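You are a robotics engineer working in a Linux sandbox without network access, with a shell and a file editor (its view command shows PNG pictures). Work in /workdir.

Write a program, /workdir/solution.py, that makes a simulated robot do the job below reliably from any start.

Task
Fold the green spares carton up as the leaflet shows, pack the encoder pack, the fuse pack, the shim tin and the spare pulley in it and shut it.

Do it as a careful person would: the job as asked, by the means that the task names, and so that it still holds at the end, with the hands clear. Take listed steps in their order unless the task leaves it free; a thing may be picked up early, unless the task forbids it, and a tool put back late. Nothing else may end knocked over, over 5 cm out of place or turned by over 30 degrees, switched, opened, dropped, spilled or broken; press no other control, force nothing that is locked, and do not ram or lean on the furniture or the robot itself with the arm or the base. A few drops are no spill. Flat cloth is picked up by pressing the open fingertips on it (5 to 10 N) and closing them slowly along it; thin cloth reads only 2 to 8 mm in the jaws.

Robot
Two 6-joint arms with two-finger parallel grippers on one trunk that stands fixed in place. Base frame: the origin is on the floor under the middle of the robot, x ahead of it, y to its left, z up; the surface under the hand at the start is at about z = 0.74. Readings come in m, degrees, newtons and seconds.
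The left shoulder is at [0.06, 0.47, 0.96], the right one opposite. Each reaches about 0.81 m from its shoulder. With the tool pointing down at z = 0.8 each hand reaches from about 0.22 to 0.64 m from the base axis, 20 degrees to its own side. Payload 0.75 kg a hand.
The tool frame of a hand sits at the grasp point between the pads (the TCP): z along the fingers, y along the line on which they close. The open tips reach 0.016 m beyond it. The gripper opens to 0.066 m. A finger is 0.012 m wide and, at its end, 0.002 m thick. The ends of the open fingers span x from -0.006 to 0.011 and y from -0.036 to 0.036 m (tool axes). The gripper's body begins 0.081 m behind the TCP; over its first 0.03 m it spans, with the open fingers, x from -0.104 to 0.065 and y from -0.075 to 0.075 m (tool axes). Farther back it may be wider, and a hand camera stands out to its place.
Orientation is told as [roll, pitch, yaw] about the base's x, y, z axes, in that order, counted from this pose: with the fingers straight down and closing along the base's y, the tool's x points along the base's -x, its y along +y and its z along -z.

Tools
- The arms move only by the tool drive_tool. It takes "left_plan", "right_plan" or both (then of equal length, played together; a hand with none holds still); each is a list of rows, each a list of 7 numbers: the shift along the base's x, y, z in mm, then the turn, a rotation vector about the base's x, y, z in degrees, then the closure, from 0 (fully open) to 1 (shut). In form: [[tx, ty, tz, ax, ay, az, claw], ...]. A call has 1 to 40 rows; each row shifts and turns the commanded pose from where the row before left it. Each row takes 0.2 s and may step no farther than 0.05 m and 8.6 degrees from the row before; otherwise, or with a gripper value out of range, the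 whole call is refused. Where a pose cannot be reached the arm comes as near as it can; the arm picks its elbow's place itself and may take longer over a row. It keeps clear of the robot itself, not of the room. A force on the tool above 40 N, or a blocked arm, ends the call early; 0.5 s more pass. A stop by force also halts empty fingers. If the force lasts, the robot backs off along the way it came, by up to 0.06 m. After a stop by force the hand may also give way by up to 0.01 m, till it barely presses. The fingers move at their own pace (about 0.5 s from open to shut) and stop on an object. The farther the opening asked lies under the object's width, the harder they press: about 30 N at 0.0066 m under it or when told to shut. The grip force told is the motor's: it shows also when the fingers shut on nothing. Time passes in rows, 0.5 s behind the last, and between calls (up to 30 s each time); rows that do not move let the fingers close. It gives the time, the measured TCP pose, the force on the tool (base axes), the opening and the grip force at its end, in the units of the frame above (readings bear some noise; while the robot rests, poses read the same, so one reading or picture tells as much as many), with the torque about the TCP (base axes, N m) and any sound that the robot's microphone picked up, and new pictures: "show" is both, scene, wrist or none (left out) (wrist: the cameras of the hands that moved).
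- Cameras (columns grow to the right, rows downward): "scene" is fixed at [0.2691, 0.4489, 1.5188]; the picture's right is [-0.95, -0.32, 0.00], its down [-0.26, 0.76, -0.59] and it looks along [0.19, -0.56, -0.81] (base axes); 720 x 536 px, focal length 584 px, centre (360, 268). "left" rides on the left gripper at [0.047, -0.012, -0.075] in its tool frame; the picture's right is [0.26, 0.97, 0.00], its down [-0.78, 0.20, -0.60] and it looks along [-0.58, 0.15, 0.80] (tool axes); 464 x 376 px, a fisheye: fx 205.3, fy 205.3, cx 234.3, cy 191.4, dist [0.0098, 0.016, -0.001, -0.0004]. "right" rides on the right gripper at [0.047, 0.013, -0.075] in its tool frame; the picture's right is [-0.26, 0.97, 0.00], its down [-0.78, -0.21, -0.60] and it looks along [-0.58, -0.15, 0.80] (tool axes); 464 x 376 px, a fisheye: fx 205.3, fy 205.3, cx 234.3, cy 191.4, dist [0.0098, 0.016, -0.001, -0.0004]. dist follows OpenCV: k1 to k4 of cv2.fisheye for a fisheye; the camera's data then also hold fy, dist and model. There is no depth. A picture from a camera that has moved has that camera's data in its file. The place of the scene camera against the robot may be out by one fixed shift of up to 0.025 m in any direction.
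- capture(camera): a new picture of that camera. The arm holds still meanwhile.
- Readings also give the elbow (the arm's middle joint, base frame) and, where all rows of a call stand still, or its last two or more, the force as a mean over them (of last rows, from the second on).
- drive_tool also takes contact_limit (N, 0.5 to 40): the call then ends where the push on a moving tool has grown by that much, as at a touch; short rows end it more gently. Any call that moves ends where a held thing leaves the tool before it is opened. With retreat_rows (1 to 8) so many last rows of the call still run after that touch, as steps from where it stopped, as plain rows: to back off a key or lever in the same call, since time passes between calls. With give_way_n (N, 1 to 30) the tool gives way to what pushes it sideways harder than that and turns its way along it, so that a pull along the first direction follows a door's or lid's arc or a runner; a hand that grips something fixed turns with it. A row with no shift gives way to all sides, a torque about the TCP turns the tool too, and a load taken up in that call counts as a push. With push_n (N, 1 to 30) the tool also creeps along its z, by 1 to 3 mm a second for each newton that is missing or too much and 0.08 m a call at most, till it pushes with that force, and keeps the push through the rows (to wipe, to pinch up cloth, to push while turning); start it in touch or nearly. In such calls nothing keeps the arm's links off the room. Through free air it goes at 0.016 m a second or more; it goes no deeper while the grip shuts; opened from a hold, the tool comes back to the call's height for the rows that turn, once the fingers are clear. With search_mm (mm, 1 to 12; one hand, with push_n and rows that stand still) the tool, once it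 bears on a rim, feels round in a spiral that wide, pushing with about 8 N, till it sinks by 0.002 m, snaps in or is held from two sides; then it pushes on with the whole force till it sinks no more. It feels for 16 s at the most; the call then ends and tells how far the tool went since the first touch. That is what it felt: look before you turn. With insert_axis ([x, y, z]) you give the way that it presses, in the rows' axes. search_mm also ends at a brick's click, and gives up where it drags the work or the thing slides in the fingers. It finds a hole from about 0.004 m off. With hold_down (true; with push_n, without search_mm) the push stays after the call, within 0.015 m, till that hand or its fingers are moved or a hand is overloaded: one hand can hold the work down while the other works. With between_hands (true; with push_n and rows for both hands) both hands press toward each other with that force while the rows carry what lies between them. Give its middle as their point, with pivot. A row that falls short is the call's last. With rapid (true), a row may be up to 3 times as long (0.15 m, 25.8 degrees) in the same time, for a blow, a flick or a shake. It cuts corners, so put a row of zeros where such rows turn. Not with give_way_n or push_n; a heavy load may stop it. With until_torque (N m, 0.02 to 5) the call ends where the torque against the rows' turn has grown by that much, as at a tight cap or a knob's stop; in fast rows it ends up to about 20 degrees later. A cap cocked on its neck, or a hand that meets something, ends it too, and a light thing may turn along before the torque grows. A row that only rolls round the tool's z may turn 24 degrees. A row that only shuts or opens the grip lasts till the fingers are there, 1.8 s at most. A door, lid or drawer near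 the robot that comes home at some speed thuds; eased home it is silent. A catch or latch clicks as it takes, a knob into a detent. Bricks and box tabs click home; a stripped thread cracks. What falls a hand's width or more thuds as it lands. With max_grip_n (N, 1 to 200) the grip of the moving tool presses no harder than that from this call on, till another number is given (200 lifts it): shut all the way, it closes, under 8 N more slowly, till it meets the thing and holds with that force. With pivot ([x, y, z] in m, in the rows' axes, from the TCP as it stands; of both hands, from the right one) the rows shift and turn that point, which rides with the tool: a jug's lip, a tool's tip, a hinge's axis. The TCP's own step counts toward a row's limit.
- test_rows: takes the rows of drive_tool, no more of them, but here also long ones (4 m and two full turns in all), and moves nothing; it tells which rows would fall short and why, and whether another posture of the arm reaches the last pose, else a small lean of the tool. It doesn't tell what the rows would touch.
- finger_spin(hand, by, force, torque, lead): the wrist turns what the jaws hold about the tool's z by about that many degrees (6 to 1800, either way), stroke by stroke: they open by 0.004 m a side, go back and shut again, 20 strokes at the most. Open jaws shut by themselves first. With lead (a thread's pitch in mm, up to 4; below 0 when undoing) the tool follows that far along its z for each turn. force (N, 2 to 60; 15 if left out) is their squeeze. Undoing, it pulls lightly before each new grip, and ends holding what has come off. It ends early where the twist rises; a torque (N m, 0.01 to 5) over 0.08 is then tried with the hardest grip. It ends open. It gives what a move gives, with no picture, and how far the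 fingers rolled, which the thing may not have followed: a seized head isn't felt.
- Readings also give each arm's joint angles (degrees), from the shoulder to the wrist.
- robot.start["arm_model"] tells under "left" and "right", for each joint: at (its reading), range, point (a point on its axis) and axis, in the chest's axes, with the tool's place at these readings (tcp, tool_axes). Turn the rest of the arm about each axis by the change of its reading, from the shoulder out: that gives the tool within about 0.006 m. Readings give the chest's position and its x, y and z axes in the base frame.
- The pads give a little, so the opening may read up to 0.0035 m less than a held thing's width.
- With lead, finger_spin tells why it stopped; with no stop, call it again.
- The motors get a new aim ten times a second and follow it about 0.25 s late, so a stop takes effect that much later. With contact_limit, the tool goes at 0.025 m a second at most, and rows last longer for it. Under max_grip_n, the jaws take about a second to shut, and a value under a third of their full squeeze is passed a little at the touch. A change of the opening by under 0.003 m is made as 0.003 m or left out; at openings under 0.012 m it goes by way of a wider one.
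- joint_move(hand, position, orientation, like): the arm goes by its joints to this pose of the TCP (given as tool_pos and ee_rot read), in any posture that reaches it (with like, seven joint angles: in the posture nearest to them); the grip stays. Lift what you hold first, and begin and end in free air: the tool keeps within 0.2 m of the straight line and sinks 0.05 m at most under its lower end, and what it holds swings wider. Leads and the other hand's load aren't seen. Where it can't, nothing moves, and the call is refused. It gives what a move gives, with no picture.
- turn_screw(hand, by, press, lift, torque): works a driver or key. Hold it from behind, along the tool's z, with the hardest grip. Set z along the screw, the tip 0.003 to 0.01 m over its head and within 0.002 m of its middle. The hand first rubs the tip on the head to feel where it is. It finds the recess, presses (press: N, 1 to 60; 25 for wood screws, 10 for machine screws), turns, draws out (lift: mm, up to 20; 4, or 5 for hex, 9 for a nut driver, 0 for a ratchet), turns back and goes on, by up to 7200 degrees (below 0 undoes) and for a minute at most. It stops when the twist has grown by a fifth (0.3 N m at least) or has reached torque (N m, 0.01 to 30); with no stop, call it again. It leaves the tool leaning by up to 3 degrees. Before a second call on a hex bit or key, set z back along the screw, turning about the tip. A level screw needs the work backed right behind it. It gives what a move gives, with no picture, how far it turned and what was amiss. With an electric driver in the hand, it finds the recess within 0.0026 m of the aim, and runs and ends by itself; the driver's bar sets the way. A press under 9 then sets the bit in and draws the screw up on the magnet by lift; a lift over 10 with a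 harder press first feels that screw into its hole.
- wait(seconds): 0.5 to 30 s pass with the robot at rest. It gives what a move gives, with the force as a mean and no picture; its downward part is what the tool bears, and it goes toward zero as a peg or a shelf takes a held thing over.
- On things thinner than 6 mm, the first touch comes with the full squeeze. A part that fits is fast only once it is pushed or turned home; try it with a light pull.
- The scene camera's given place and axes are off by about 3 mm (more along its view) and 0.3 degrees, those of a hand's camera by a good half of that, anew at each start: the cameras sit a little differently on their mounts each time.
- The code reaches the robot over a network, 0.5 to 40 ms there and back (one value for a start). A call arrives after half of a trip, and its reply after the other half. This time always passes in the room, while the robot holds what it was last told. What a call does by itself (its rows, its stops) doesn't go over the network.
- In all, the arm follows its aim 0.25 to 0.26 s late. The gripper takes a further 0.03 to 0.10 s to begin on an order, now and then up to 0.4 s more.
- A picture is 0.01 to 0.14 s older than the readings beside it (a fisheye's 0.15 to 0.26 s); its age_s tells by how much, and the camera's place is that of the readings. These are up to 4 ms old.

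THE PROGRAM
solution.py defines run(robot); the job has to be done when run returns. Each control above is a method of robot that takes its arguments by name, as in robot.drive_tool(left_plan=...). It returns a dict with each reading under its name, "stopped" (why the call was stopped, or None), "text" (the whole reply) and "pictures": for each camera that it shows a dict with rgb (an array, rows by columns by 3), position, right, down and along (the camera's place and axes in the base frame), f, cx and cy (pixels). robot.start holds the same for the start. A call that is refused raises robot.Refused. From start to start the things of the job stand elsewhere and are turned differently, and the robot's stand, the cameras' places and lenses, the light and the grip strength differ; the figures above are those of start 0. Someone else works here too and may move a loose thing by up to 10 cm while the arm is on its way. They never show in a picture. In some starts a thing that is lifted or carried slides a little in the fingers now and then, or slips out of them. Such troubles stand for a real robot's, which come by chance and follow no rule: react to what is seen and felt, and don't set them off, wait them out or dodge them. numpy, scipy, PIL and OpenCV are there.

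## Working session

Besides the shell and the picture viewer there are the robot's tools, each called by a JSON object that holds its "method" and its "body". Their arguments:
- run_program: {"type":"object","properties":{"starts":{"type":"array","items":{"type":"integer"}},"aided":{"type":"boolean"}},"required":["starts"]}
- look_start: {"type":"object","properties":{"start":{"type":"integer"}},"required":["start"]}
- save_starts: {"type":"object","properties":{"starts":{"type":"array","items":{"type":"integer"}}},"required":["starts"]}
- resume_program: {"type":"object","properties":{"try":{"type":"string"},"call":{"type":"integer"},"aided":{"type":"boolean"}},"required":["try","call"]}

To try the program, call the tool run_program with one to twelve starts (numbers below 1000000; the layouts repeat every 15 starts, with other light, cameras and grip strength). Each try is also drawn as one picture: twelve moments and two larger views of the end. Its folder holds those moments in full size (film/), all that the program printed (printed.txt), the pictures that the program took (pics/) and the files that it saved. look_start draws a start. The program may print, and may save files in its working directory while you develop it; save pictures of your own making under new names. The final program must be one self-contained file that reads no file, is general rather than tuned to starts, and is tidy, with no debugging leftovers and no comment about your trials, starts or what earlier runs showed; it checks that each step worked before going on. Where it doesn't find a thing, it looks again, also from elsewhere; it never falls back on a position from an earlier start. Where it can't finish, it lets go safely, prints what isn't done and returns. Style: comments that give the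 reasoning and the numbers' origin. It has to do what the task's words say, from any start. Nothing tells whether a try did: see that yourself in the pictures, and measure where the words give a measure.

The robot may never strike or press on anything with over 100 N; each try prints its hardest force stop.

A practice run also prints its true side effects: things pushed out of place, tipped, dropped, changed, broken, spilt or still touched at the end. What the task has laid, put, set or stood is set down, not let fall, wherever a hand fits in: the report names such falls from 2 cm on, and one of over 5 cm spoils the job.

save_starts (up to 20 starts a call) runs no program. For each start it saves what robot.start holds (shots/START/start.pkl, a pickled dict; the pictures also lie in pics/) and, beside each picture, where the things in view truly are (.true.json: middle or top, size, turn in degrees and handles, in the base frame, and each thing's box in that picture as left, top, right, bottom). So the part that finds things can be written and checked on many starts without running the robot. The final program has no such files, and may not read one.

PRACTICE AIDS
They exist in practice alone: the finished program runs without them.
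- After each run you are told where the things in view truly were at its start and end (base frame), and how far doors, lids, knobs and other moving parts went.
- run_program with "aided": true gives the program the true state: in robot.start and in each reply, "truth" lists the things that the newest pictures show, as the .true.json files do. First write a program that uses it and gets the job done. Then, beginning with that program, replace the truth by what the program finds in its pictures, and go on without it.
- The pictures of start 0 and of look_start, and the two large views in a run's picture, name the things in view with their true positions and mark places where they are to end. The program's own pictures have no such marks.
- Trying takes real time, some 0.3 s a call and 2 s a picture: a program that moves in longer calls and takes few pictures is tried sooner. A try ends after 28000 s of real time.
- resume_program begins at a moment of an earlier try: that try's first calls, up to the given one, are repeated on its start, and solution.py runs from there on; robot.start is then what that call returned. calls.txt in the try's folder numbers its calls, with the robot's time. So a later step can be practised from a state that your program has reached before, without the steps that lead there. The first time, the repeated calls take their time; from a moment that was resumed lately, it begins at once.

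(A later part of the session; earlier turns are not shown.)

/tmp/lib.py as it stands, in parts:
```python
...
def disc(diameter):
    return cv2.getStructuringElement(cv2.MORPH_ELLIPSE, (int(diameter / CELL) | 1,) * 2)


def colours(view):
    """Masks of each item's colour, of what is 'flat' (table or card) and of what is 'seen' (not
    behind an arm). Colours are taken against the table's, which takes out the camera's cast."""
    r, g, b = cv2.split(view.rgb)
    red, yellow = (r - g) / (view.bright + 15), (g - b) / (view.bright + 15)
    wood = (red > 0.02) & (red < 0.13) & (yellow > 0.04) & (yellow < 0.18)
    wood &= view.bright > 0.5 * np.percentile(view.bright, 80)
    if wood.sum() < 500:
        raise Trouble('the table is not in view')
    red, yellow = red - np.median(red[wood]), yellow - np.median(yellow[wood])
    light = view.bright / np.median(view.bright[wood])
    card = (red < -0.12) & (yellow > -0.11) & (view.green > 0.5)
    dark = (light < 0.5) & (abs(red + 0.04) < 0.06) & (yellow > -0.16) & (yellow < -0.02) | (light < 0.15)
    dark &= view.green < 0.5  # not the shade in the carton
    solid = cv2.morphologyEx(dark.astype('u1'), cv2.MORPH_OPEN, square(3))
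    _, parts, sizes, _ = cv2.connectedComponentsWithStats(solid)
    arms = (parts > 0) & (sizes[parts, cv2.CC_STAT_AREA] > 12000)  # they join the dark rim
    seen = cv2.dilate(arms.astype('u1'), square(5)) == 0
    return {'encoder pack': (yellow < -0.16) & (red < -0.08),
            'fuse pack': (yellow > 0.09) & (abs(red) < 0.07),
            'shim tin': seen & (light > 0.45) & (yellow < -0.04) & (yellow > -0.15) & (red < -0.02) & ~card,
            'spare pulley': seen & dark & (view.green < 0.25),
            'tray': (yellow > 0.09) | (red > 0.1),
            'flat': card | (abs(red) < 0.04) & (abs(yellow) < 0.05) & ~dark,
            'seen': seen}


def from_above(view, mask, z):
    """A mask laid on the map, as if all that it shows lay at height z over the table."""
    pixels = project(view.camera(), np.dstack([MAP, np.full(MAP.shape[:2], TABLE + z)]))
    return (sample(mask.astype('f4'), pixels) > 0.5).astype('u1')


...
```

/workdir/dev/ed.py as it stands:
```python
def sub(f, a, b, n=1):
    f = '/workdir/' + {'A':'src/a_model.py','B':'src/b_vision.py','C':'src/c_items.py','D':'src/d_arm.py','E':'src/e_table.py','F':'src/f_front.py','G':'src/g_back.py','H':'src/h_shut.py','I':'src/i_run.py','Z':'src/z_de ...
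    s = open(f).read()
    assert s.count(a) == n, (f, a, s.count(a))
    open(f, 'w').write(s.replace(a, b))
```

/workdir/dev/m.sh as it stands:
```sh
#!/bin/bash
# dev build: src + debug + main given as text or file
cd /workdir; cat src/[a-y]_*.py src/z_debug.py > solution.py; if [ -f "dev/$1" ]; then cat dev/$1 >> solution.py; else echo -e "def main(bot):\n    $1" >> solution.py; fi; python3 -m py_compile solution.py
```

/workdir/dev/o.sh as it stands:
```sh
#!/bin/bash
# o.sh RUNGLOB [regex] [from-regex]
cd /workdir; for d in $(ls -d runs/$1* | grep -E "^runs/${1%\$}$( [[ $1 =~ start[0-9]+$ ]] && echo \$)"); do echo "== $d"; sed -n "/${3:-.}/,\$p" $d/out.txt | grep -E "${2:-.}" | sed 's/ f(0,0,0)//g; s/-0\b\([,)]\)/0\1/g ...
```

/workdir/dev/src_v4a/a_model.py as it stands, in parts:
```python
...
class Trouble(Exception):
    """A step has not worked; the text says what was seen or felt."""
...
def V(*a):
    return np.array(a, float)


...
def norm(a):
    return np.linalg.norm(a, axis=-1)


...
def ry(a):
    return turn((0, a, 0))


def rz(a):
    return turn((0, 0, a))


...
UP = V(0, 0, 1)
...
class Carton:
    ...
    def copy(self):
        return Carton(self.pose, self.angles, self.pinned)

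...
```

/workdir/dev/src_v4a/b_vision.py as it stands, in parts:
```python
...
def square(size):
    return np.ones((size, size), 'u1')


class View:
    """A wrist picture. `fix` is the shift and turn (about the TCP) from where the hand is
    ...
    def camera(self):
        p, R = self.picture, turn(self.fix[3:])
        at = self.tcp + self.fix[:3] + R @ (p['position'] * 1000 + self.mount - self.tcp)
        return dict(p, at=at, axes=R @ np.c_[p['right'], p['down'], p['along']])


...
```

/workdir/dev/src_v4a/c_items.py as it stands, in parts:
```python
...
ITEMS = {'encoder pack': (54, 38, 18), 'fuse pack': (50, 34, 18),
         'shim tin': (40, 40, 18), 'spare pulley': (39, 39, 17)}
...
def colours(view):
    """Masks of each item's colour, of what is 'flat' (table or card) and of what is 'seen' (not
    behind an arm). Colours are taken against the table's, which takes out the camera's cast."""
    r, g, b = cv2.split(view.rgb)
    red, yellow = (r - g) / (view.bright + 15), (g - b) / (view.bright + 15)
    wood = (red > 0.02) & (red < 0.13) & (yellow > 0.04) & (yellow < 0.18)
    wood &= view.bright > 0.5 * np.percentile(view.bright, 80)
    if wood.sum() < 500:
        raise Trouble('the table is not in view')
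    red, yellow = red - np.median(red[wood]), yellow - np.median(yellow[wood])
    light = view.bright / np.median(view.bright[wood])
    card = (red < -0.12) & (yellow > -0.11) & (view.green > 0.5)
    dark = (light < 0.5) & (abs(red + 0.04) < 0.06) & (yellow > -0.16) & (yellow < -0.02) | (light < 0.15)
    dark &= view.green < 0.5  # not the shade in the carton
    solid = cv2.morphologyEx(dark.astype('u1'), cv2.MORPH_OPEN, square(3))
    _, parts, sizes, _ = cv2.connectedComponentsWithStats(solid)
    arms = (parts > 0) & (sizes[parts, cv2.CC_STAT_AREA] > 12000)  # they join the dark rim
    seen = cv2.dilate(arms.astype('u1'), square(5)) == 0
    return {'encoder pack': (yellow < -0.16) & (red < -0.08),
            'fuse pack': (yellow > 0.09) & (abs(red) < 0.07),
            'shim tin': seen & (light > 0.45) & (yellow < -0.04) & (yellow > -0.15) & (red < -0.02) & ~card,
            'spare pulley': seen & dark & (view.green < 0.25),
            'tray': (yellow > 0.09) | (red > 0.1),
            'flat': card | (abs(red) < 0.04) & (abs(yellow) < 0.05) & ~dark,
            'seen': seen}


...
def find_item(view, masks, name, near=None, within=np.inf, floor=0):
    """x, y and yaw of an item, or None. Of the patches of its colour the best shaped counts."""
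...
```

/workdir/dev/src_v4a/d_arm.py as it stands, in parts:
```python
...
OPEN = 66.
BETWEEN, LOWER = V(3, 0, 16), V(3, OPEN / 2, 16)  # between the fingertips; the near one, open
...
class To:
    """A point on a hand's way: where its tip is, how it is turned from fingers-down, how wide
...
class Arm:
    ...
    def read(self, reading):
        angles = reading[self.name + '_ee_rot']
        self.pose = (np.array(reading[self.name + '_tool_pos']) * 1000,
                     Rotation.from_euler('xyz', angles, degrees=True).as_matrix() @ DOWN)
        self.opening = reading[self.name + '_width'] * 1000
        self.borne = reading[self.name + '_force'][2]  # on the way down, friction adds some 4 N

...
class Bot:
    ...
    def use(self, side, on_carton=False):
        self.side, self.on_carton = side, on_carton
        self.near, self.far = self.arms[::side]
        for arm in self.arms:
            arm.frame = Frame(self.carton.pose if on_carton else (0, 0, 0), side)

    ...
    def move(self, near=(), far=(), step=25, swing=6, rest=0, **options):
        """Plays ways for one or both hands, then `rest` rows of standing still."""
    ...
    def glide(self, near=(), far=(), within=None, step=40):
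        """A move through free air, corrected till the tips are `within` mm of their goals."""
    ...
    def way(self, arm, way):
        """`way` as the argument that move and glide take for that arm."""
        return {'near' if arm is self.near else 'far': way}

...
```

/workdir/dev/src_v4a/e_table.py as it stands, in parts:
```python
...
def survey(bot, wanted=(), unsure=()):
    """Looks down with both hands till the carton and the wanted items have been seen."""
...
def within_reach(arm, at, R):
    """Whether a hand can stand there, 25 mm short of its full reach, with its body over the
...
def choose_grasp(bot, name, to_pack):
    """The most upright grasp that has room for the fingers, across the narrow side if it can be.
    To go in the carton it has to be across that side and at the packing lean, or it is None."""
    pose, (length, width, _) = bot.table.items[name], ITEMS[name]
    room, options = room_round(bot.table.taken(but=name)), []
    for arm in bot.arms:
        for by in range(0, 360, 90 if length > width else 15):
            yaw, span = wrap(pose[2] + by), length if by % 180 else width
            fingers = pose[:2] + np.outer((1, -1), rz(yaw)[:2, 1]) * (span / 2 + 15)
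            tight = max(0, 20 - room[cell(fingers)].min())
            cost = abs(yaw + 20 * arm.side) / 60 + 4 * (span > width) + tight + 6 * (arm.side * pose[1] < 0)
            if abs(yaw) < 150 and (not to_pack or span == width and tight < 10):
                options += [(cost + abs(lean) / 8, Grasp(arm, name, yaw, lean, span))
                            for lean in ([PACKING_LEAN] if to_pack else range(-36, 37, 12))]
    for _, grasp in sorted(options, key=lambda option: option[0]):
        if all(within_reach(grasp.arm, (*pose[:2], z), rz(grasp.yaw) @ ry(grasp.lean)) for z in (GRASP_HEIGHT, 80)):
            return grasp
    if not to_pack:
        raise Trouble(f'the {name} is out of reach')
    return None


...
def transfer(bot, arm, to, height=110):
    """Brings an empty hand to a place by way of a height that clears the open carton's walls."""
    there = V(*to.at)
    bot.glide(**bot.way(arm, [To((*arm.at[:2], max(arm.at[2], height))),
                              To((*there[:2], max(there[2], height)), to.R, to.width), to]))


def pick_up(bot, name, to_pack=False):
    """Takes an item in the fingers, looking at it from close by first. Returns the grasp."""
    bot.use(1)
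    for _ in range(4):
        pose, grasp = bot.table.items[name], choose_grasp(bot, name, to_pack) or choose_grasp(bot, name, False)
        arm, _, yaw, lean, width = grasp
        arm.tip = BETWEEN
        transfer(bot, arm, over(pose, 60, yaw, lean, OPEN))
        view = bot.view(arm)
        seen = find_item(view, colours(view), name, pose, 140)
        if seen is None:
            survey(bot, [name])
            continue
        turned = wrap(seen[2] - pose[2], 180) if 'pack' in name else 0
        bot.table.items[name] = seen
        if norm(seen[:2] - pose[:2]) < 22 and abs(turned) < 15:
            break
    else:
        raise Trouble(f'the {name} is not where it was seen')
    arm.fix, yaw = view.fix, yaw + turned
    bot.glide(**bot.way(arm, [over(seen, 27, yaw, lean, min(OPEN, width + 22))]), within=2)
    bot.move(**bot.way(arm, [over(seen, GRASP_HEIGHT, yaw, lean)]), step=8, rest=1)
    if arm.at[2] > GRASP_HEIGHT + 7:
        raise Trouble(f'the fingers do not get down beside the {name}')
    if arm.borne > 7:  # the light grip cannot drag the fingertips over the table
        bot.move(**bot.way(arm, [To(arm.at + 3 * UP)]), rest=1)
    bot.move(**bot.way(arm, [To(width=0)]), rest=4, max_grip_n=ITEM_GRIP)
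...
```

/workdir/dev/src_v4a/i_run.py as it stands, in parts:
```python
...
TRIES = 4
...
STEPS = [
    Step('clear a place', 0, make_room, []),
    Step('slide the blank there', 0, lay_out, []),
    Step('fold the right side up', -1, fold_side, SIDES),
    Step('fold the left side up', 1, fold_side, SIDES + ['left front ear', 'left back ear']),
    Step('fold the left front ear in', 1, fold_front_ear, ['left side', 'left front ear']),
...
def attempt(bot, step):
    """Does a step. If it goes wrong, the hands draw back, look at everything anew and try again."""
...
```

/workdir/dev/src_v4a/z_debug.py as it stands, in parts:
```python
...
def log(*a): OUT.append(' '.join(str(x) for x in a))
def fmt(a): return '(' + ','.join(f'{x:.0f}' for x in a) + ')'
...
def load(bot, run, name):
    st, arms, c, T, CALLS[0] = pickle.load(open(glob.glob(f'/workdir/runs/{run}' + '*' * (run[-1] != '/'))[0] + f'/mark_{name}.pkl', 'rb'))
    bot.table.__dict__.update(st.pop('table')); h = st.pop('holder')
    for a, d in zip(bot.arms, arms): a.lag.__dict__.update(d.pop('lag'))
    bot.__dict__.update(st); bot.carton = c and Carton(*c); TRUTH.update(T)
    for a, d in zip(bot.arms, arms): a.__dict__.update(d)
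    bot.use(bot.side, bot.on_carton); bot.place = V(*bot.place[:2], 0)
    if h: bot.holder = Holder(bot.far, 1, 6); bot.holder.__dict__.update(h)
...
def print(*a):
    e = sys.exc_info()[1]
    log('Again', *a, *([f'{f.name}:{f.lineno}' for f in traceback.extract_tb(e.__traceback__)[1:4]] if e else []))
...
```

View /workdir/runs/102_start72/film.png

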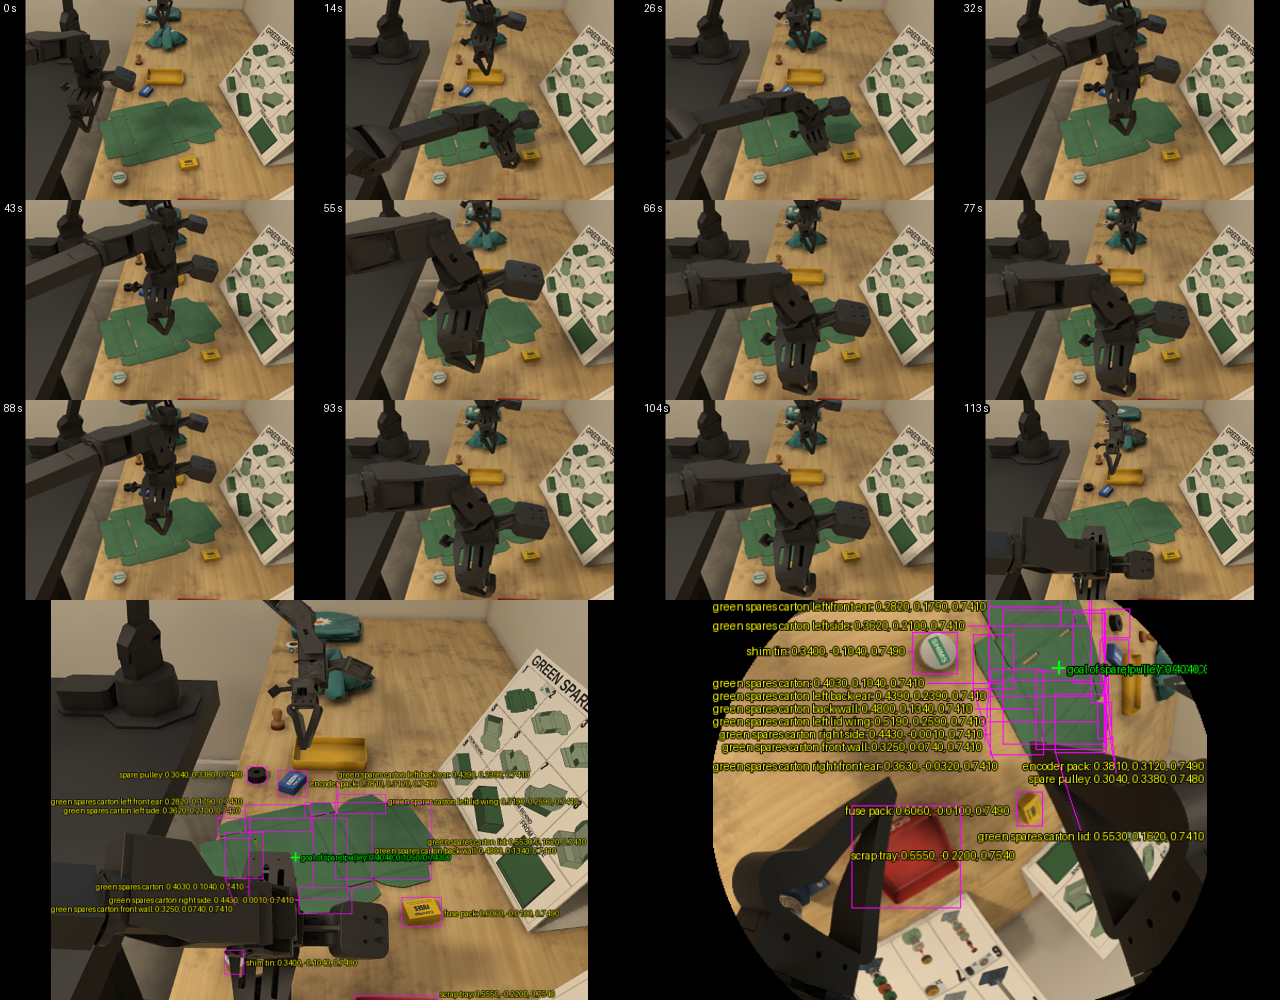

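```bash
cd /workdir; python3 - <<'EOF'
exec(open('/workdir/dev/ed.py').read())
sub('E', """    \"\"\"The most upright grasp that has room for the fingers, across the narrow side if it can be.
    To go in the carton it has to be across that side and at the packing lean, or it is None.\"\"\"""",
"""    \"\"\"The most upright grasp that has room for the fingers, across the narrow side if it can be,
    or None. To go in the carton it has to be across that side and at the packing lean.\"\"\"""")
sub('E', """            return grasp
    if not to_pack:
        raise Trouble(f'the {name} is out of reach')
    return None
""", """            return grasp
    return None
""")
sub('E', """def pick_up(bot, name, to_pack=False):
    \"\"\"Takes an item in the fingers, looking at it from close by first. Returns the grasp.\"\"\"
    bot.use(1)
    for _ in range(4):
        pose, grasp = bot.table.items[name], choose_grasp(bot, name, to_pack) or choose_grasp(bot, name, False)
        arm, _, yaw, lean, width = grasp
""", """def draw_in(bot, name):
    \"\"\"Draws an item that no grasp reaches 70 mm toward the nearer shoulder, by the fingertips on its
    top. The more the hand leans, the farther it gets; at 50 degrees its body is 26 mm over the table.\"\"\"
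    pose, top = bot.table.items[name], ITEMS[name][2]
    arm = bot.arms[int(pose[1] < 0)]
    out = np.r_[pose[:2] - arm.shoulder[:2], 0]
    out, yaw = out / norm(out), np.degrees(np.arctan2(out[1], out[0]))
    arm.tip = BETWEEN
    for lean, short in (-24, 0), (-36, 0), (-45, 4), (-45, 9), (-50, 12):
        R = rz(yaw) @ ry(lean)
        if within_reach(arm, V(*pose[:2], top) - short * out, R):
            break
    transfer(bot, arm, To(V(*pose[:2], 60) - 30 * out, R, OPEN))
    view = bot.view(arm)
    seen = find_item(view, colours(view), name, pose, 25)
    if seen is not None:
        arm.fix, at = view.fix, V(*seen[:2], top) - short * out
        bot.glide(**bot.way(arm, [To(at + 10 * UP, width=0)]), within=2.5)
        bot.move(**bot.way(arm, [To(at, force=-6 * UP), To(), To(at - 70 * out, force=-6 * UP - 3 * out)]), step=7)
        bot.move(**bot.way(arm, [To(arm.at), To(arm.at + 30 * UP)]), step=8)
    survey(bot, [name])


def pick_up(bot, name, to_pack=False):
    \"\"\"Takes an item in the fingers, looking at it from close by first. Returns the grasp.\"\"\"
    bot.use(1)
    for _ in range(5):
        pose, grasp = bot.table.items[name], choose_grasp(bot, name, to_pack) or choose_grasp(bot, name, False)
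        if grasp is None:
            draw_in(bot, name)
            continue
        arm, _, yaw, lean, width = grasp
""")
sub('E', "raise Trouble(f'the {name} is not where it was seen')", "raise Trouble(f'the {name} is out of reach or not where it was seen')")
sub('E', "[To(at, force=-6 * UP), To(), To(at - 70 * out, force=-6 * UP - 3 * out)]), step=7)", "[To(at, force=-6 * UP), To(at - 70 * out, force=-6 * UP - 3 * out)]), step=6)")
EOF
dev/m.sh "job(bot, last='out')"; awk 'length>120' src/[a-y]*.py
```

```text
(no output)
```

{"method": "run_program", "body": {"starts": [72], "aided": true}}

```text
start 72: the program ran to its end; ended at 106 s after 72 calls; force stops 0; side effects: none; picture: runs/115_start72/film.png
truly, at the start (base frame, m): green spares carton middle [0.403, 0.104, 0.741], turned -69.0 degrees; encoder pack middle [0.381, 0.312, 0.749], turned -115.0 degrees; green spares carton inside top [0.404, 0.105, 0.743], turned -69.0 degrees; fuse pack middle [0.536, -0.042, 0.749], turned -166.0 degrees; shim tin middle [0.34, -0.104, 0.749], turned 12.0 degrees; spare pulley middle [0.304, 0.338, 0.748], turned -174.0 degrees; green spares carton right front ear middle [0.363, -0.032, 0.741], turned to -0.0 degrees (shut 90.0, open 0.0); green spares carton inner wall middle [0.279, 0.057, 0.741], turned to -0.0 degrees (shut 90.0, open 0.0); green spares carton wall top middle [0.302, 0.065, 0.741], turned to -0.0 degrees (shut 90.0, open 0.0); green spares carton front wall middle [0.325, 0.074, 0.741], turned to -0.0 degrees (shut 90.0, open 0.0); green spares carton right side middle [0.443, -0.001, 0.741], turned to 0.0 degrees (shut 90.0, open 0.0); yellow tray middle [0.455, 0.42, 0.752], turned -180.0 degrees; green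 spares carton left lid wing middle [0.519, 0.259, 0.741], turned to 0.0 degrees (shut 90.0, open 0.0); green spares carton left back ear middle [0.439, 0.239, 0.741], turned to 0.0 degrees (shut 90.0, open 0.0); green spares carton left front ear middle [0.282, 0.179, 0.741], turned to -0.0 degrees (shut 90.0, open 0.0); green spares carton right back ear middle [0.52, 0.028, 0.741], turned to 0.0 degrees (shut 90.0, open 0.0)
truly, at the end (base frame, m): green spares carton middle [0.411, 0.024, 0.742], turned -89.0 degrees; encoder pack middle [0.381, 0.312, 0.749], turned -115.0 degrees; green spares carton inside top [0.413, 0.024, 0.743], turned -89.0 degrees; fuse pack middle [0.454, -0.228, 0.749], turned 179.0 degrees; shim tin middle [0.341, -0.229, 0.749], turned 12.0 degrees; spare pulley middle [0.304, 0.338, 0.748], turned -174.0 degrees; green spares carton right side middle [0.414, -0.089, 0.742], turned to 0.0 degrees (shut 90.0, open 0.0); green spares carton left side middle [0.408, 0.138, 0.742], turned to 0.0 degrees (shut 90.0, open 0.0); green spares carton right front ear middle [0.328, -0.091, 0.742], turned to 0.0 degrees (shut 90.0, open 0.0); green spares carton left back ear middle [0.491, 0.139, 0.742], turned to 0.2 degrees (shut 90.0, open 0.0); green spares carton right back ear middle [0.496, -0.086, 0.742], turned to 0.1 degrees (shut 90.0, open 0.0); green spares carton left front ear middle [0.323, 0.135, 0.742], turned to 0.1 degrees (shut 90.0, open 0.0); scrap tray middle [0.555, -0.22, 0.754], turned -90.0 degrees; roller pulley middle [0.505, -0.38, 0.787], turned -90.0 degrees; yellow tray middle [0.455, 0.42, 0.752], turned -180.0 degrees; green spares carton left lid wing middle [0.572, 0.131, 0.742], turned to 0.0 degrees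 (shut 90.0, open 0.0)
truly, parts that move: green spares carton right front ear turns from 90 (shut) to 0 (open) degrees: -0 at the start, -0 to -0 on the way, 0 at the end; green spares carton inner wall turns from 90 (shut) to 0 (open) degrees: -0 at the start, -0 to -0 on the way, -0 at the end; green spares carton wall top turns from 90 (shut) to 0 (open) degrees: -0 at the start, -0 to -0 on the way, -0 at the end; green spares carton front wall turns from 90 (shut) to 0 (open) degrees: -0 at the start, -0 to 0.1 on the way, 0.1 at the end; green spares carton right side turns from 90 (shut) to 0 (open) degrees: 0 at the start, 0 to 0 on the way, 0 at the end; green spares carton left lid wing turns from 90 (shut) to 0 (open) degrees: 0 at the start, 0 to 0 on the way, 0 at the end; green spares carton left back ear turns from 90 (shut) to 0 (open) degrees: 0 at the start, 0 to 0.2 on the way, 0.2 at the end; green spares carton left front ear turns from 90 (shut) to 0 (open) degrees: -0 at the start, -0 to 0.1 on the way, 0.1 at the end
```

```bash
cd /workdir; W=170 dev/o.sh 115_start72 "Again|draw_in|pick_up|lay_aside" | head -40
```

```text
== runs/115_start72
[11] pick_up:1209 R(542,-35,61) e(-1.5,1.7,1.2) F(2,2,3) w66/0 
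[12] pick_up:1222 R(544,-39,26) e(0.2,-0.9,-0.6) F(3,3,2) w56/0 
[14] pick_up:1223 R(545,-37,8) e(1.2,1.1,3.0) F(-11,-11,6) w56/0 
[16] pick_up:1228 R(548,-36,8) e(4.3,2.3,3.1) F(2,2,4) w33/8 
[20] lay_aside:1292 R(463,-227,43) e(-1.2,-1.3,-2.3) F(8,6,-4) w33/9 
[31] pick_up:1209 R(354,-97,60) e(1.0,3.1,-0.3) F(1,0,3) w66/0 
[32] pick_up:1222 R(343,-101,26) e(0.2,-0.4,-0.6) F(2,1,3) w62/0 
[33] pick_up:1223 R(343,-101,5) e(0.3,-0.0,-0.0) F(2,1,2) w62/0 
[36] pick_up:1228 R(342,-102,4) e(-0.2,-1.7,-1.1) F(1,1,6) w39/8 
[39] lay_aside:1292 R(342,-225,44) e(-2.4,1.3,-0.5) F(6,5,-4) w39/8 
```

```bash
cd /workdir; sed -n 8,22p runs/102_start72/calls.txt | tr '\n' ';'; cat > dev/x11.py <<'EOF'
def main(bot):
    log(attempt(bot, STEPS[0]), {k[:3]: fmt(v) for k, v in bot.table.items.items()})
EOF
dev/m.sh x11.py
```

```text
8 11.5 s capture;9 12.7 s drive_tool;10 13.8 s drive_tool;11 15.2 s drive_tool;12 20.1 s drive_tool;13 20.9 s drive_tool;14 23.5 s drive_tool;15 26.0 s drive_tool;16 28.9 s drive_tool;17 29.0 s capture;18 29.0 s capture;19 32.2 s drive_tool;20 32.2 s capture;21 32.2 s capture;22 35.0 s drive_tool;
```

{"method": "resume_program", "body": {"try": "102_start72", "call": 18, "aided": true}}

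```text
start 72: the program ran to its end; ended at 424 s after 361 calls; force stops 0; side effects: none; picture: runs/116_start72/film.png
truly, at the start (base frame, m): green spares carton middle [0.403, 0.104, 0.741], turned -69.0 degrees; encoder pack middle [0.381, 0.312, 0.749], turned -115.0 degrees; green spares carton inside top [0.404, 0.105, 0.743], turned -69.0 degrees; fuse pack middle [0.536, -0.042, 0.749], turned -166.0 degrees; shim tin middle [0.34, -0.104, 0.749], turned 12.0 degrees; spare pulley middle [0.304, 0.338, 0.748], turned -174.0 degrees; green spares carton right front ear middle [0.363, -0.032, 0.741], turned to -0.0 degrees (shut 90.0, open 0.0); green spares carton inner wall middle [0.279, 0.057, 0.741], turned to -0.0 degrees (shut 90.0, open 0.0); green spares carton wall top middle [0.302, 0.065, 0.741], turned to -0.0 degrees (shut 90.0, open 0.0); green spares carton front wall middle [0.325, 0.074, 0.741], turned to -0.0 degrees (shut 90.0, open 0.0); green spares carton right side middle [0.443, -0.001, 0.741], turned to 0.0 degrees (shut 90.0, open 0.0); yellow tray middle [0.455, 0.42, 0.752], turned -180.0 degrees; green spares carton left lid wing middle [0.519, 0.259, 0.741], turned to 0.0 degrees (shut 90.0, open 0.0); green spares carton left back ear middle [0.439, 0.239, 0.741], turned to 0.0 degrees (shut 90.0, open 0.0); green spares carton left front ear middle [0.282, 0.179, 0.741], turned to -0.0 degrees (shut 90.0, open 0.0); green spares carton right back ear middle [0.52, 0.028, 0.741], turned to 0.0 degrees (shut 90.0, open 0.0)
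truly, at the end (base frame, m): green spares carton middle [0.403, 0.104, 0.741], turned -69.0 degrees; encoder pack middle [0.381, 0.312, 0.749], turned -115.0 degrees; green spares carton inside top [0.404, 0.105, 0.743], turned -69.0 degrees; fuse pack middle [0.606, -0.01, 0.749], turned -166.0 degrees; shim tin middle [0.34, -0.104, 0.749], turned 12.0 degrees; spare pulley middle [0.304, 0.338, 0.748], turned -174.0 degrees; roller thumb nut middle [0.505, -0.38, 0.95], turned -90.0 degrees; roller bearing middle [0.505, -0.38, 0.937], turned -90.0 degrees; roller spacer middle [0.505, -0.38, 0.92], turned -90.0 degrees; green wheel middle [0.505, -0.38, 0.901], turned -90.0 degrees; roller spacer middle [0.505, -0.38, 0.882], turned -90.0 degrees; orange wheel middle [0.505, -0.38, 0.863], turned -90.0 degrees; green wheel middle [0.505, -0.38, 0.826], turned -90.0 degrees; roller pulley middle [0.505, -0.38, 0.787], turned -90.0 degrees; green spares carton left lid wing middle [0.519, 0.259, 0.741], turned to 0.0 degrees (shut 90.0, open 0.0); green spares carton left back ear middle [0.439, 0.239, 0.741], turned to 0.0 degrees (shut 90.0, open 0.0)
truly, parts that move: green spares carton right front ear turns from 90 (shut) to 0 (open) degrees: -0 at the start, -0 to -0 on the way, -0 at the end; green spares carton inner wall turns from 90 (shut) to 0 (open) degrees: -0 at the start, -0 to -0 on the way, -0 at the end; green spares carton wall top turns from 90 (shut) to 0 (open) degrees: -0 at the start, -0 to -0 on the way, -0 at the end; green spares carton front wall turns from 90 (shut) to 0 (open) degrees: -0 at the start, -0 to -0 on the way, -0 at the end; green spares carton right side turns from 90 (shut) to 0 (open) degrees: 0 at the start, 0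 to 0 on the way, 0 at the end; green spares carton left lid wing turns from 90 (shut) to 0 (open) degrees: 0 at the start, 0 to 0 on the way, 0 at the end; green spares carton left back ear turns from 90 (shut) to 0 (open) degrees: 0 at the start, 0 to 0 on the way, 0 at the end; green spares carton left front ear turns from 90 (shut) to 0 (open) degrees: -0 at the start, -0 to -0 on the way, -0 at the end
```

```bash
cd /workdir; W=200 dev/o.sh 116_start72 "Again|draw_in|pick_up|lay_aside|False|True" | head -12; python3 dev/mont.py 116_start72 0,1,2,3,4,5 3 420
```

```text
== runs/116_start72
[44] draw_in:1188 R(587,-27,63) e(-2.4,0.3,3.3) F(-8,-7,3) w66/0 
[60] draw_in:1188 R(586,-27,60) e(-2.3,0.2,0.4) F(-8,-7,3) w66/0 
[76] draw_in:1188 R(589,-28,60) e(1.2,-0.6,0.3) F(-5,-6,3) w66/0 
[86] draw_in:1188 R(591,-29,60) e(3.3,-1.9,-0.4) F(-6,-6,3) w66/0 
[102] draw_in:1188 R(590,-28,60) e(1.5,-1.6,-0.3) F(-6,-7,4) w66/0 
Again Trying to clear a place: the fuse pack is out of reach or not where it was seen make_room:1313 pick_up:1220
[145] draw_in:1188 R(588,-26,59) e(0.6,0.6,-1.4) F(-5,-7,5) w66/0 
[161] draw_in:1188 R(590,-26,58) e(0.9,-0.6,-2.3) F(-6,-7,4) w66/0 
[176] draw_in:1188 R(589,-28,58) e(-0.2,-1.8,-2.0) F(-5,-7,4) w66/0 
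[192] draw_in:1188 R(588,-27,58) e(0.1,-0.8,-2.3) F(-6,-6,4) w66/0 
[207] draw_in:1188 R(588,-27,58) e(-0.8,-1.4,-1.7) F(-5,-7,5) w66/0 
```

View /tmp/m.png

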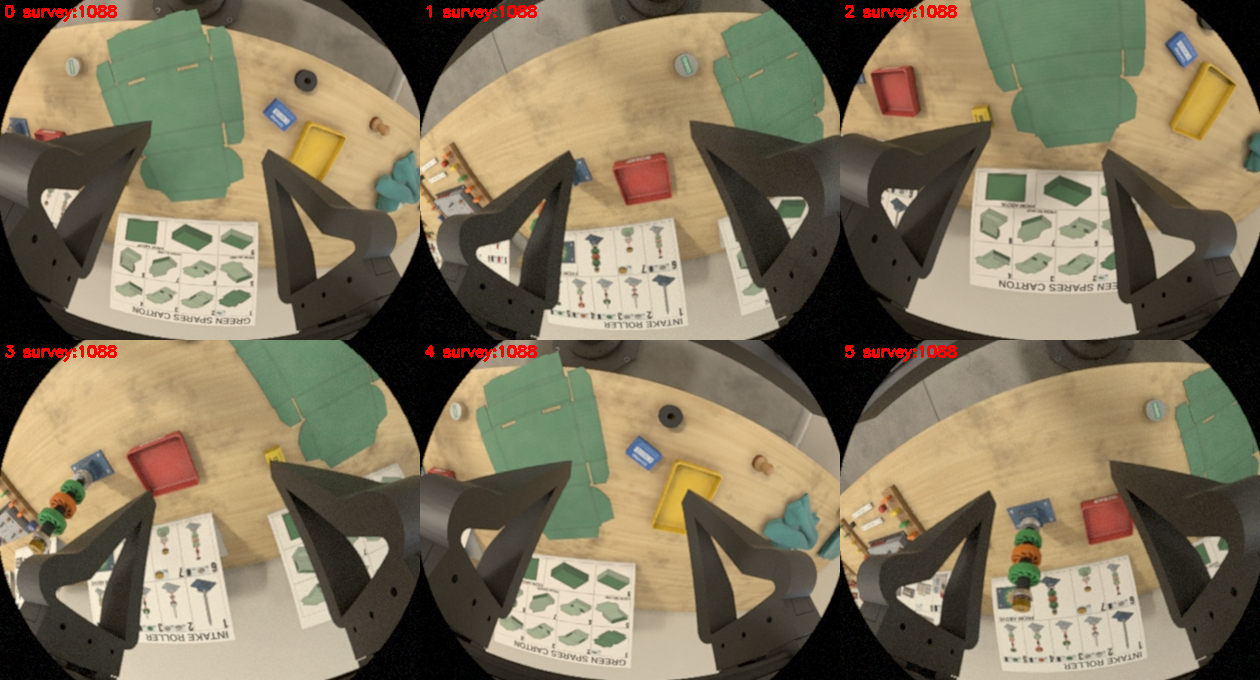

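```bash
cd /workdir; python3 - <<'EOF'
import pickle
L=pickle.load(open('runs/116_start72/log.pkl','rb'))
print([(i,e['tag']) for i,e in enumerate(L)][:20])
EOF
python3 dev/mont.py 116_start72 6,7,8 3 464
```

```text
[(0, 'survey:1088'), (1, 'survey:1088'), (2, 'survey:1088'), (3, 'survey:1088'), (4, 'survey:1088'), (5, 'survey:1088'), (6, 'survey:1088'), (7, 'survey:1088'), (8, 'draw_in:1189'), (9, 'survey:1088'), (10, 'survey:1088'), (11, 'survey:1088'), (12, 'survey:1088'), (13, 'survey:1088'), (14, 'survey:1088'), (15, 'survey:1088'), (16, 'survey:1088'), (17, 'draw_in:1189'), (18, 'survey:1088'), (19, 'survey:1088')]
```

View /tmp/m.png

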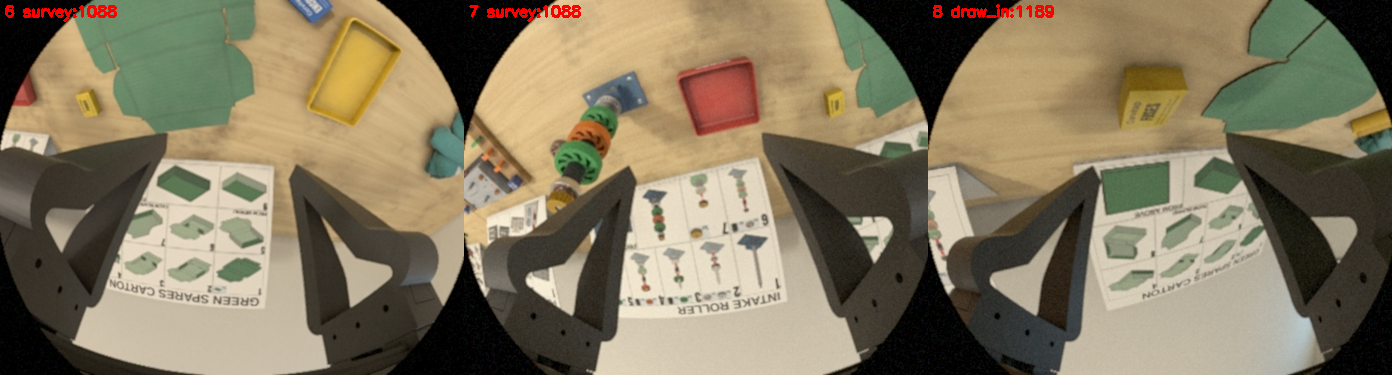

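```bash
cd /workdir; cat src/[a-y]_*.py > /tmp/lib.py; grep -n "class View" -A32 src/b_vision.py | head -50; cat > /tmp/r.py <<'EOF'
exec(open('/tmp/lib.py').read())
import pickle
L=pickle.load(open('runs/116_start72/log.pkl','rb'))
mo=match_outline
def match_outline(*a):
    r=mo(*a); print('  fit',r[0].round(1),round(r[1],2)); return r
for i in (7,8,17):
    e=L[i]; v=View(e['pic'],e['tcp'],e['mount'],e['guess'],(4,4,3,2,2,1.5)); v.fix=e['fix'] if e['fix'] is not None else v.fix
    m=colours(v); print(i, v.camera()['at'].round(), v.fix.round(1))
    p=from_above(v,m['fuse pack'],18); p=cv2.morphologyEx(cv2.morphologyEx(p,cv2.MORPH_OPEN,square(2)),cv2.MORPH_CLOSE,disc(7))
    print([ (round(cv2.contourArea(cv2.convexHull(c))*2.25/1700,2), round(cv2.contourArea(c)/max(1,cv2.contourArea(cv2.convexHull(c))),2)) for c in cv2.findContours(p,0,2)[0] if cv2.contourArea(c)>100])
    print(find_item(v,m,'fuse pack'))
EOF
python3 /tmp/r.py
```

```text
26:class View:
27-    """A wrist picture. `fix` is the shift and turn (about the TCP) from where the hand is
28-    read to where it truly is; `trust` is how far off that may be."""
29-
30-    def __init__(self, picture, tcp, mount=0, fix=(0,) * 6, trust=(5, 5, 5, 3, 3, 3)):
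31-        self.picture, self.tcp, self.mount = picture, tcp, mount
32-        self.guess, self.fix, self.trust = V(*fix), V(*fix), V(*trust)
33-        self.rgb = cv2.GaussianBlur(picture['rgb'].astype('f4'), (0, 0), 0.8)
34-        r, g, b = cv2.split(self.rgb)
35-        self.bright = r + g + b
36-        # The table has more red than green and the card more green than red, in any light.
37-        self.contrast = g - r
38-        green = self.contrast / (self.bright + 30)
39-        level = np.median(green[green > 0.06]) if (green > 0.06).sum() > 200 else 0.15
40-        self.green = green / np.float32(level)
41-        # The arms are dark and colourless; what they cover tells nothing.
42-        self.warm = (r - b) / (self.bright + 30)
43-        shade = self.bright / np.percentile(self.bright, 80)
44-        self.dark = ((self.green < 0.35) & (shade < np.where(self.warm < 0.13, 0.55, 0.3))).astype('u1')
45-        covered = cv2.dilate(cv2.morphologyEx(self.dark, cv2.MORPH_OPEN, square(5)), square(7))
46-        self.free = np.pad(1 - covered[3:-3, 3:-3], 3).astype('f4')
47-
48-    def hide(self, corners):
49-        """Leaves out what lies behind a convex thing."""
50-        cv2.fillConvexPoly(self.free, cv2.convexHull(project(self.camera(), corners).astype('i4')), 0)
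51-
52-    def camera(self):
53-        p, R = self.picture, turn(self.fix[3:])
54-        at = self.tcp + self.fix[:3] + R @ (p['position'] * 1000 + self.mount - self.tcp)
55-        return dict(p, at=at, axes=R @ np.c_[p['right'], p['down'], p['along']])
56-
57-
58-def cast(R, t, eye, points):
7 [ 416. -238. 1054.] [ 2.6 -3.9  3.5 -1.9  0.7  1. ]
[(1.43, 0.9)]
  fit [612.6  -8.2  12. ] 1.34
[612.57352568  -8.19700729  12.        ]
8 [506. -78. 827.] [ 2.6 -3.9  3.5 -1.9  0.7  1. ]
[(1.36, 0.72), (4.2, 0.77)]
None
17 [505. -79. 824.] [ 3.5 -5.   4.  -1.6  1.2  1. ]
[(1.17, 0.54), (2.5, 0.55)]
None
```

```bash
cd /workdir; cat >> /tmp/r.py <<'EOF'
ims=[]
for i in (8,17):
    e=L[i]; v=View(e['pic'],e['tcp'],e['mount'],e['guess'],(4,4,3,2,2,1.5)); m=colours(v)
    im=e['pic']['rgb'].copy(); o=im.copy(); o[m['fuse pack']]=(255,0,255); ims+= [im,o]
    r,g,b=cv2.split(v.rgb); red,yel=(r-g)/(v.bright+15),(g-b)/(v.bright+15)
    wood=(red>.02)&(red<.13)&(yel>.04)&(yel<.18)&(v.bright>.5*np.percentile(v.bright,80))
    print('wood',np.median(red[wood]).round(3),np.median(yel[wood]).round(3),'top',red[120,205].round(3),yel[120,205].round(3),red[100,245].round(3),yel[100,245].round(3),'side',red[78,225].round(3),yel[78,225].round(3),'table',red[100,150].round(3),yel[100,150].round(3))
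cv2.imwrite('/tmp/m.png',np.vstack([np.hstack(ims[:2]),np.hstack(ims[2:])])[:,:,::-1])
EOF
python3 /tmp/r.py | tail -2
```

```text
wood 0.076 0.121 top 0.081 0.176 0.088 0.221 side 0.157 0.321 table 0.088 0.128
wood 0.076 0.121 top 0.076 0.168 0.092 0.236 side 0.162 0.325 table 0.091 0.124
```

View /tmp/m.png

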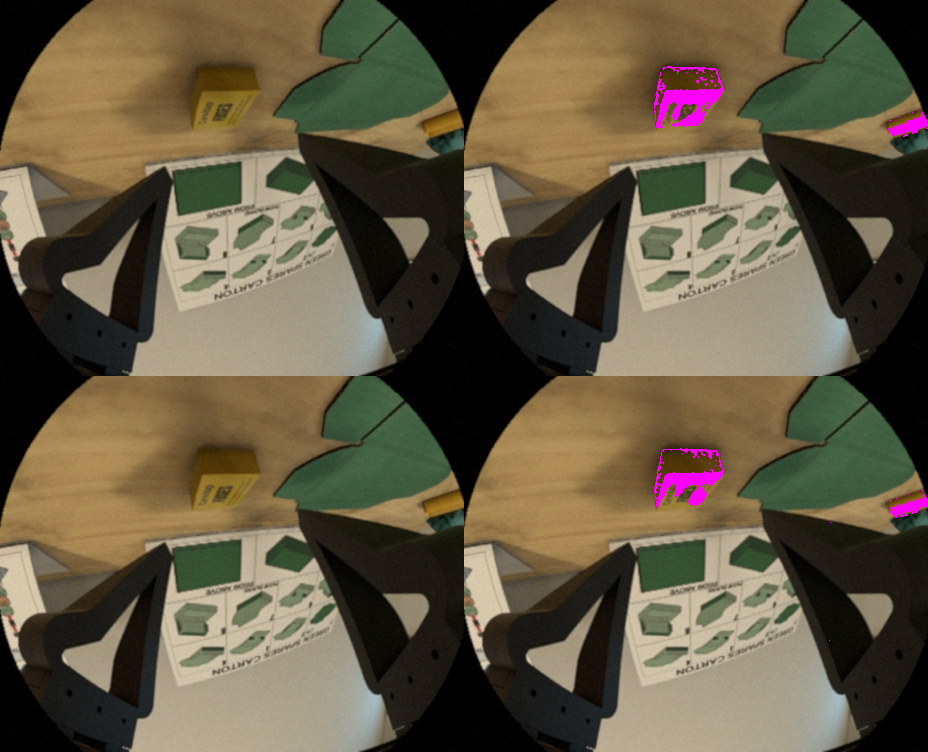

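```bash
cd /workdir; cat > /tmp/ev.py <<'EOF'
import pickle, glob, sys
src=open('/tmp/lib.py').read()
A={}; exec(src,A); B={}; exec(src.replace("(yellow > 0.09) & (abs(red) < 0.07)","(yellow > 0.09) & (abs(red) < 0.025 + yellow / 2)"),B)
import numpy as np
res=[]
for f in sorted(glob.glob('runs/09[5-9]*/log.pkl')+glob.glob('runs/10[0-3]*/log.pkl')+glob.glob('runs/115*/log.pkl')):
    for i,e in enumerate(pickle.load(open(f,'rb'))):
        if not e['tag'].startswith(('pick_up','survey','put_in')) or e.get('fix') is None: continue
        t=[t for t in e['truth'] or [] if t['name']=='fuse pack']
        r=[]
        for M in (A,B):
            v=M['View'](e['pic'],e['tcp'],e['mount'],e['guess']); v.fix=e['fix']
            try: p=M['find_item'](v,M['colours'](v),'fuse pack',floor=3*e['tag'].startswith('put_in'))
            except Exception: p=None
            r.append(np.nan if p is None else 999 if not t else np.linalg.norm(p[:2]-np.array(t[0]['centre'][:2])*1000))
        res.append((e['tag'].split(':')[0],bool(t),*r))
for k in ('survey','pick_up','put_in'):
    a=np.array([r[1:] for r in res if r[0]==k],float)
    for j in (1,2): 
        x=a[:,j]; print(k,'AB'[j-1],'in view',int(a[:,0].sum()),'found',(x<25).sum(),'false',(x>=25).sum(),'mean',x[x<25].mean().round(2))
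EOF
python3 /tmp/ev.py
```

```text
survey A in view 176 found 89 false 0 mean 5.93
survey B in view 176 found 89 false 0 mean 5.94
pick_up A in view 155 found 52 false 0 mean 5.33
pick_up B in view 155 found 52 false 0 mean 5.32
put_in A in view 160 found 93 false 0 mean 6.36
put_in B in view 160 found 93 false 0 mean 6.35
```

```bash
cd /workdir; python3 - <<'EOF'
exec(open('/workdir/dev/ed.py').read())
sub('C', "'fuse pack': (yellow > 0.09) & (abs(red) < 0.07),", "'fuse pack': (yellow > 0.09) & (abs(red) < 0.025 + yellow / 2),  # its shaded sides are redder")
sub('E', """    transfer(bot, arm, To(V(*pose[:2], 60) - 30 * out, R, OPEN))
    view = bot.view(arm)
    seen = find_item(view, colours(view), name, pose, 25)
    if seen is not None:
        arm.fix, at = view.fix, V(*seen[:2], top) - short * out
        bot.glide(**bot.way(arm, [To(at + 10 * UP, width=0)]), within=2.5)
        bot.move(**bot.way(arm, [To(at, force=-6 * UP), To(at - 70 * out, force=-6 * UP - 3 * out)]), step=6)
        bot.move(**bot.way(arm, [To(arm.at), To(arm.at + 30 * UP)]), step=8)
    survey(bot, [name])
""", """    transfer(bot, arm, To(V(*pose[:2], 100) - 25 * out, R, OPEN))
    view = bot.view(arm)
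    seen = find_item(view, colours(view), name, pose, 25)
    arm.fix, at = view.fix, V(*(pose if seen is None else seen)[:2], top) - short * out
    bot.glide(**bot.way(arm, [To(at + 10 * UP, width=0)]), within=2.5)
    bot.move(**bot.way(arm, [To(at, force=-6 * UP), To(at - 70 * out, force=-6 * UP - 3 * out)]), step=6)
    bot.move(**bot.way(arm, [To(arm.at), To(arm.at + 30 * UP)]), step=8)
    survey(bot, [name])
""")
EOF
cat > dev/x11.py <<'EOF'
def main(bot):
    global TRIES; TRIES = 1
    log(attempt(bot, STEPS[0]), {k[:3]: fmt(v) for k, v in bot.table.items.items()})
EOF
dev/m.sh x11.py
```

```text
(no output)
```

{"method": "resume_program", "body": {"try": "102_start72", "call": 18, "aided": true}}

```text
start 72: the program ran to its end; ended at 54 s after 20 calls; force stops 0; side effects: none; picture: runs/117_start72/film.png
truly, at the start (base frame, m): green spares carton middle [0.403, 0.104, 0.741], turned -69.0 degrees; encoder pack middle [0.381, 0.312, 0.749], turned -115.0 degrees; green spares carton inside top [0.404, 0.105, 0.743], turned -69.0 degrees; fuse pack middle [0.536, -0.042, 0.749], turned -166.0 degrees; shim tin middle [0.34, -0.104, 0.749], turned 12.0 degrees; spare pulley middle [0.304, 0.338, 0.748], turned -174.0 degrees; green spares carton right front ear middle [0.363, -0.032, 0.741], turned to -0.0 degrees (shut 90.0, open 0.0); green spares carton inner wall middle [0.279, 0.057, 0.741], turned to -0.0 degrees (shut 90.0, open 0.0); green spares carton wall top middle [0.302, 0.065, 0.741], turned to -0.0 degrees (shut 90.0, open 0.0); green spares carton front wall middle [0.325, 0.074, 0.741], turned to -0.0 degrees (shut 90.0, open 0.0); green spares carton right side middle [0.443, -0.001, 0.741],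 turned to 0.0 degrees (shut 90.0, open 0.0); yellow tray middle [0.455, 0.42, 0.752], turned -180.0 degrees; green spares carton left lid wing middle [0.519, 0.259, 0.741], turned to 0.0 degrees (shut 90.0, open 0.0); green spares carton left back ear middle [0.439, 0.239, 0.741], turned to 0.0 degrees (shut 90.0, open 0.0); green spares carton left front ear middle [0.282, 0.179, 0.741], turned to -0.0 degrees (shut 90.0, open 0.0); green spares carton right back ear middle [0.52, 0.028, 0.741], turned to 0.0 degrees (shut 90.0, open 0.0)
truly, at the end (base frame, m): green spares carton middle [0.403, 0.104, 0.741], turned -69.0 degrees; encoder pack middle [0.381, 0.312, 0.749], turned -115.0 degrees; green spares carton inside top [0.404, 0.105, 0.743], turned -69.0 degrees; fuse pack middle [0.606, -0.01, 0.749], turned -166.0 degrees; shim tin middle [0.34, -0.104, 0.749], turned 12.0 degrees; spare pulley middle [0.304, 0.338, 0.748], turned -174.0 degrees; green spares carton right back ear middle [0.52, 0.028, 0.741], turned to 0.0 degrees (shut 90.0, open 0.0); green spares carton right side middle [0.443, -0.001, 0.741], turned to 0.0 degrees (shut 90.0, open 0.0); green spares carton right lid wing middle [0.592, 0.067, 0.741], turned to 0.0 degrees (shut 90.0, open 0.0); scrap tray middle [0.555, -0.22, 0.754], turned -90.0 degrees; green spares carton right front ear middle [0.363, -0.032, 0.741], turned to -0.0 degrees (shut 90.0, open 0.0); green spares carton back wall middle [0.48, 0.134, 0.741], turned to -0.0 degrees (shut 90.0, open 0.0); green spares carton lid middle [0.553, 0.162, 0.741], turned to -0.0 degrees (shut 90.0, open 0.0); green spares carton left back ear middle [0.439, 0.239, 0.741], turned to 0.0 degrees (shut 90.0, open 0.0);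 green spares carton left lid wing middle [0.519, 0.259, 0.741], turned to 0.0 degrees (shut 90.0, open 0.0); green spares carton left side middle [0.362, 0.21, 0.741], turned to 0.0 degrees (shut 90.0, open 0.0)
truly, parts that move: green spares carton right front ear turns from 90 (shut) to 0 (open) degrees: -0 at the start, -0 to -0 on the way, -0 at the end; green spares carton inner wall turns from 90 (shut) to 0 (open) degrees: -0 at the start, -0 to -0 on the way, -0 at the end; green spares carton wall top turns from 90 (shut) to 0 (open) degrees: -0 at the start, -0 to -0 on the way, -0 at the end; green spares carton front wall turns from 90 (shut) to 0 (open) degrees: -0 at the start, -0 to -0 on the way, -0 at the end; green spares carton right side turns from 90 (shut) to 0 (open) degrees: 0 at the start, 0 to 0 on the way, 0 at the end; green spares carton left lid wing turns from 90 (shut) to 0 (open) degrees: 0 at the start, 0 to 0 on the way, 0 at the end; green spares carton left back ear turns from 90 (shut) to 0 (open) degrees: 0 at the start, 0 to 0 on the way, 0 at the end; green spares carton left front ear turns from 90 (shut) to 0 (open) degrees: -0 at the start, -0 to -0 on the way, -0 at the end
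```

```bash
cd /workdir; W=200 dev/o.sh 117_start72 "Again|draw_in|pick_up|lay_aside|False|True" | head -12
```

```text
== runs/117_start72
[44] draw_in:1188 R(589,-27,99) e(-4.2,-2.5,-1.5) F(-7,-7,2) w66/0 
[46] draw_in:1192 R(608,-15,32) e(0.1,-0.8,3.7) F(-8,-6,6) w0/26 
[47] draw_in:1192 R(610,-13,31) e(2.2,0.6,3.5) F(-9,-8,6) w0/26 
[48] draw_in:1192 R(610,-14,31) e(2.4,0.5,3.2) F(9,8,6) w0/26 
[52] draw_in:1193 R(549,-61,14) e(-4.5,-1.6,-4.3) f(-2,-2,-6) F(10,9,1) w0/26 
[53] draw_in:1194 R(546,-63,36) e(-3.3,-2.5,-7.5) F(8,5,-6) w0/25 
Again Trying to clear a place: the right hand has not got where it was sent make_room:1312 pick_up:1204 draw_in:1195
False {'enc': '(381,318,68)', 'spa': '(304,343,0)', 'shi': '(347,-99,0)', 'fus': '(613,-9,12)'}
```

```bash
cd /workdir; W=330 dev/o.sh 117_start72 "." "draw_in:1194" | head -4
```

```text
== runs/117_start72
[53] draw_in:1194 R(546,-63,36) e(-3.3,-2.5,-7.5) F(8,5,-6) w0/25 
[54] survey:1086 L(447,236,239) e(96.6,46.3,-0.8) F(9,-6,0) w66/0 R(546,-65,87) e(0.0,0.0,0.0) F(8,6,-5) w0/26 
Again Trying to clear a place: the right hand has not got where it was sent make_room:1312 pick_up:1204 draw_in:1195
```

```bash
cd /workdir; python3 - <<'EOF'
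exec(open('/workdir/dev/ed.py').read())
sub('E', """    bot.move(**bot.way(arm, [To(at, force=-6 * UP), To(at - 70 * out, force=-6 * UP - 3 * out)]), step=6)
    bot.move(""", """    bot.move(**bot.way(arm, [To(at, force=-6 * UP)]), step=4, rest=3)
    upright = rz(yaw) @ ry(lean + 18)  # or the wrist would come straight, where it cannot be steered
    bot.move(**bot.way(arm, [To(at - 70 * out, upright, force=-6 * UP - 3 * out)]), step=6)
    bot.move(""")
EOF
dev/m.sh x11.py
```

```text
(no output)
```

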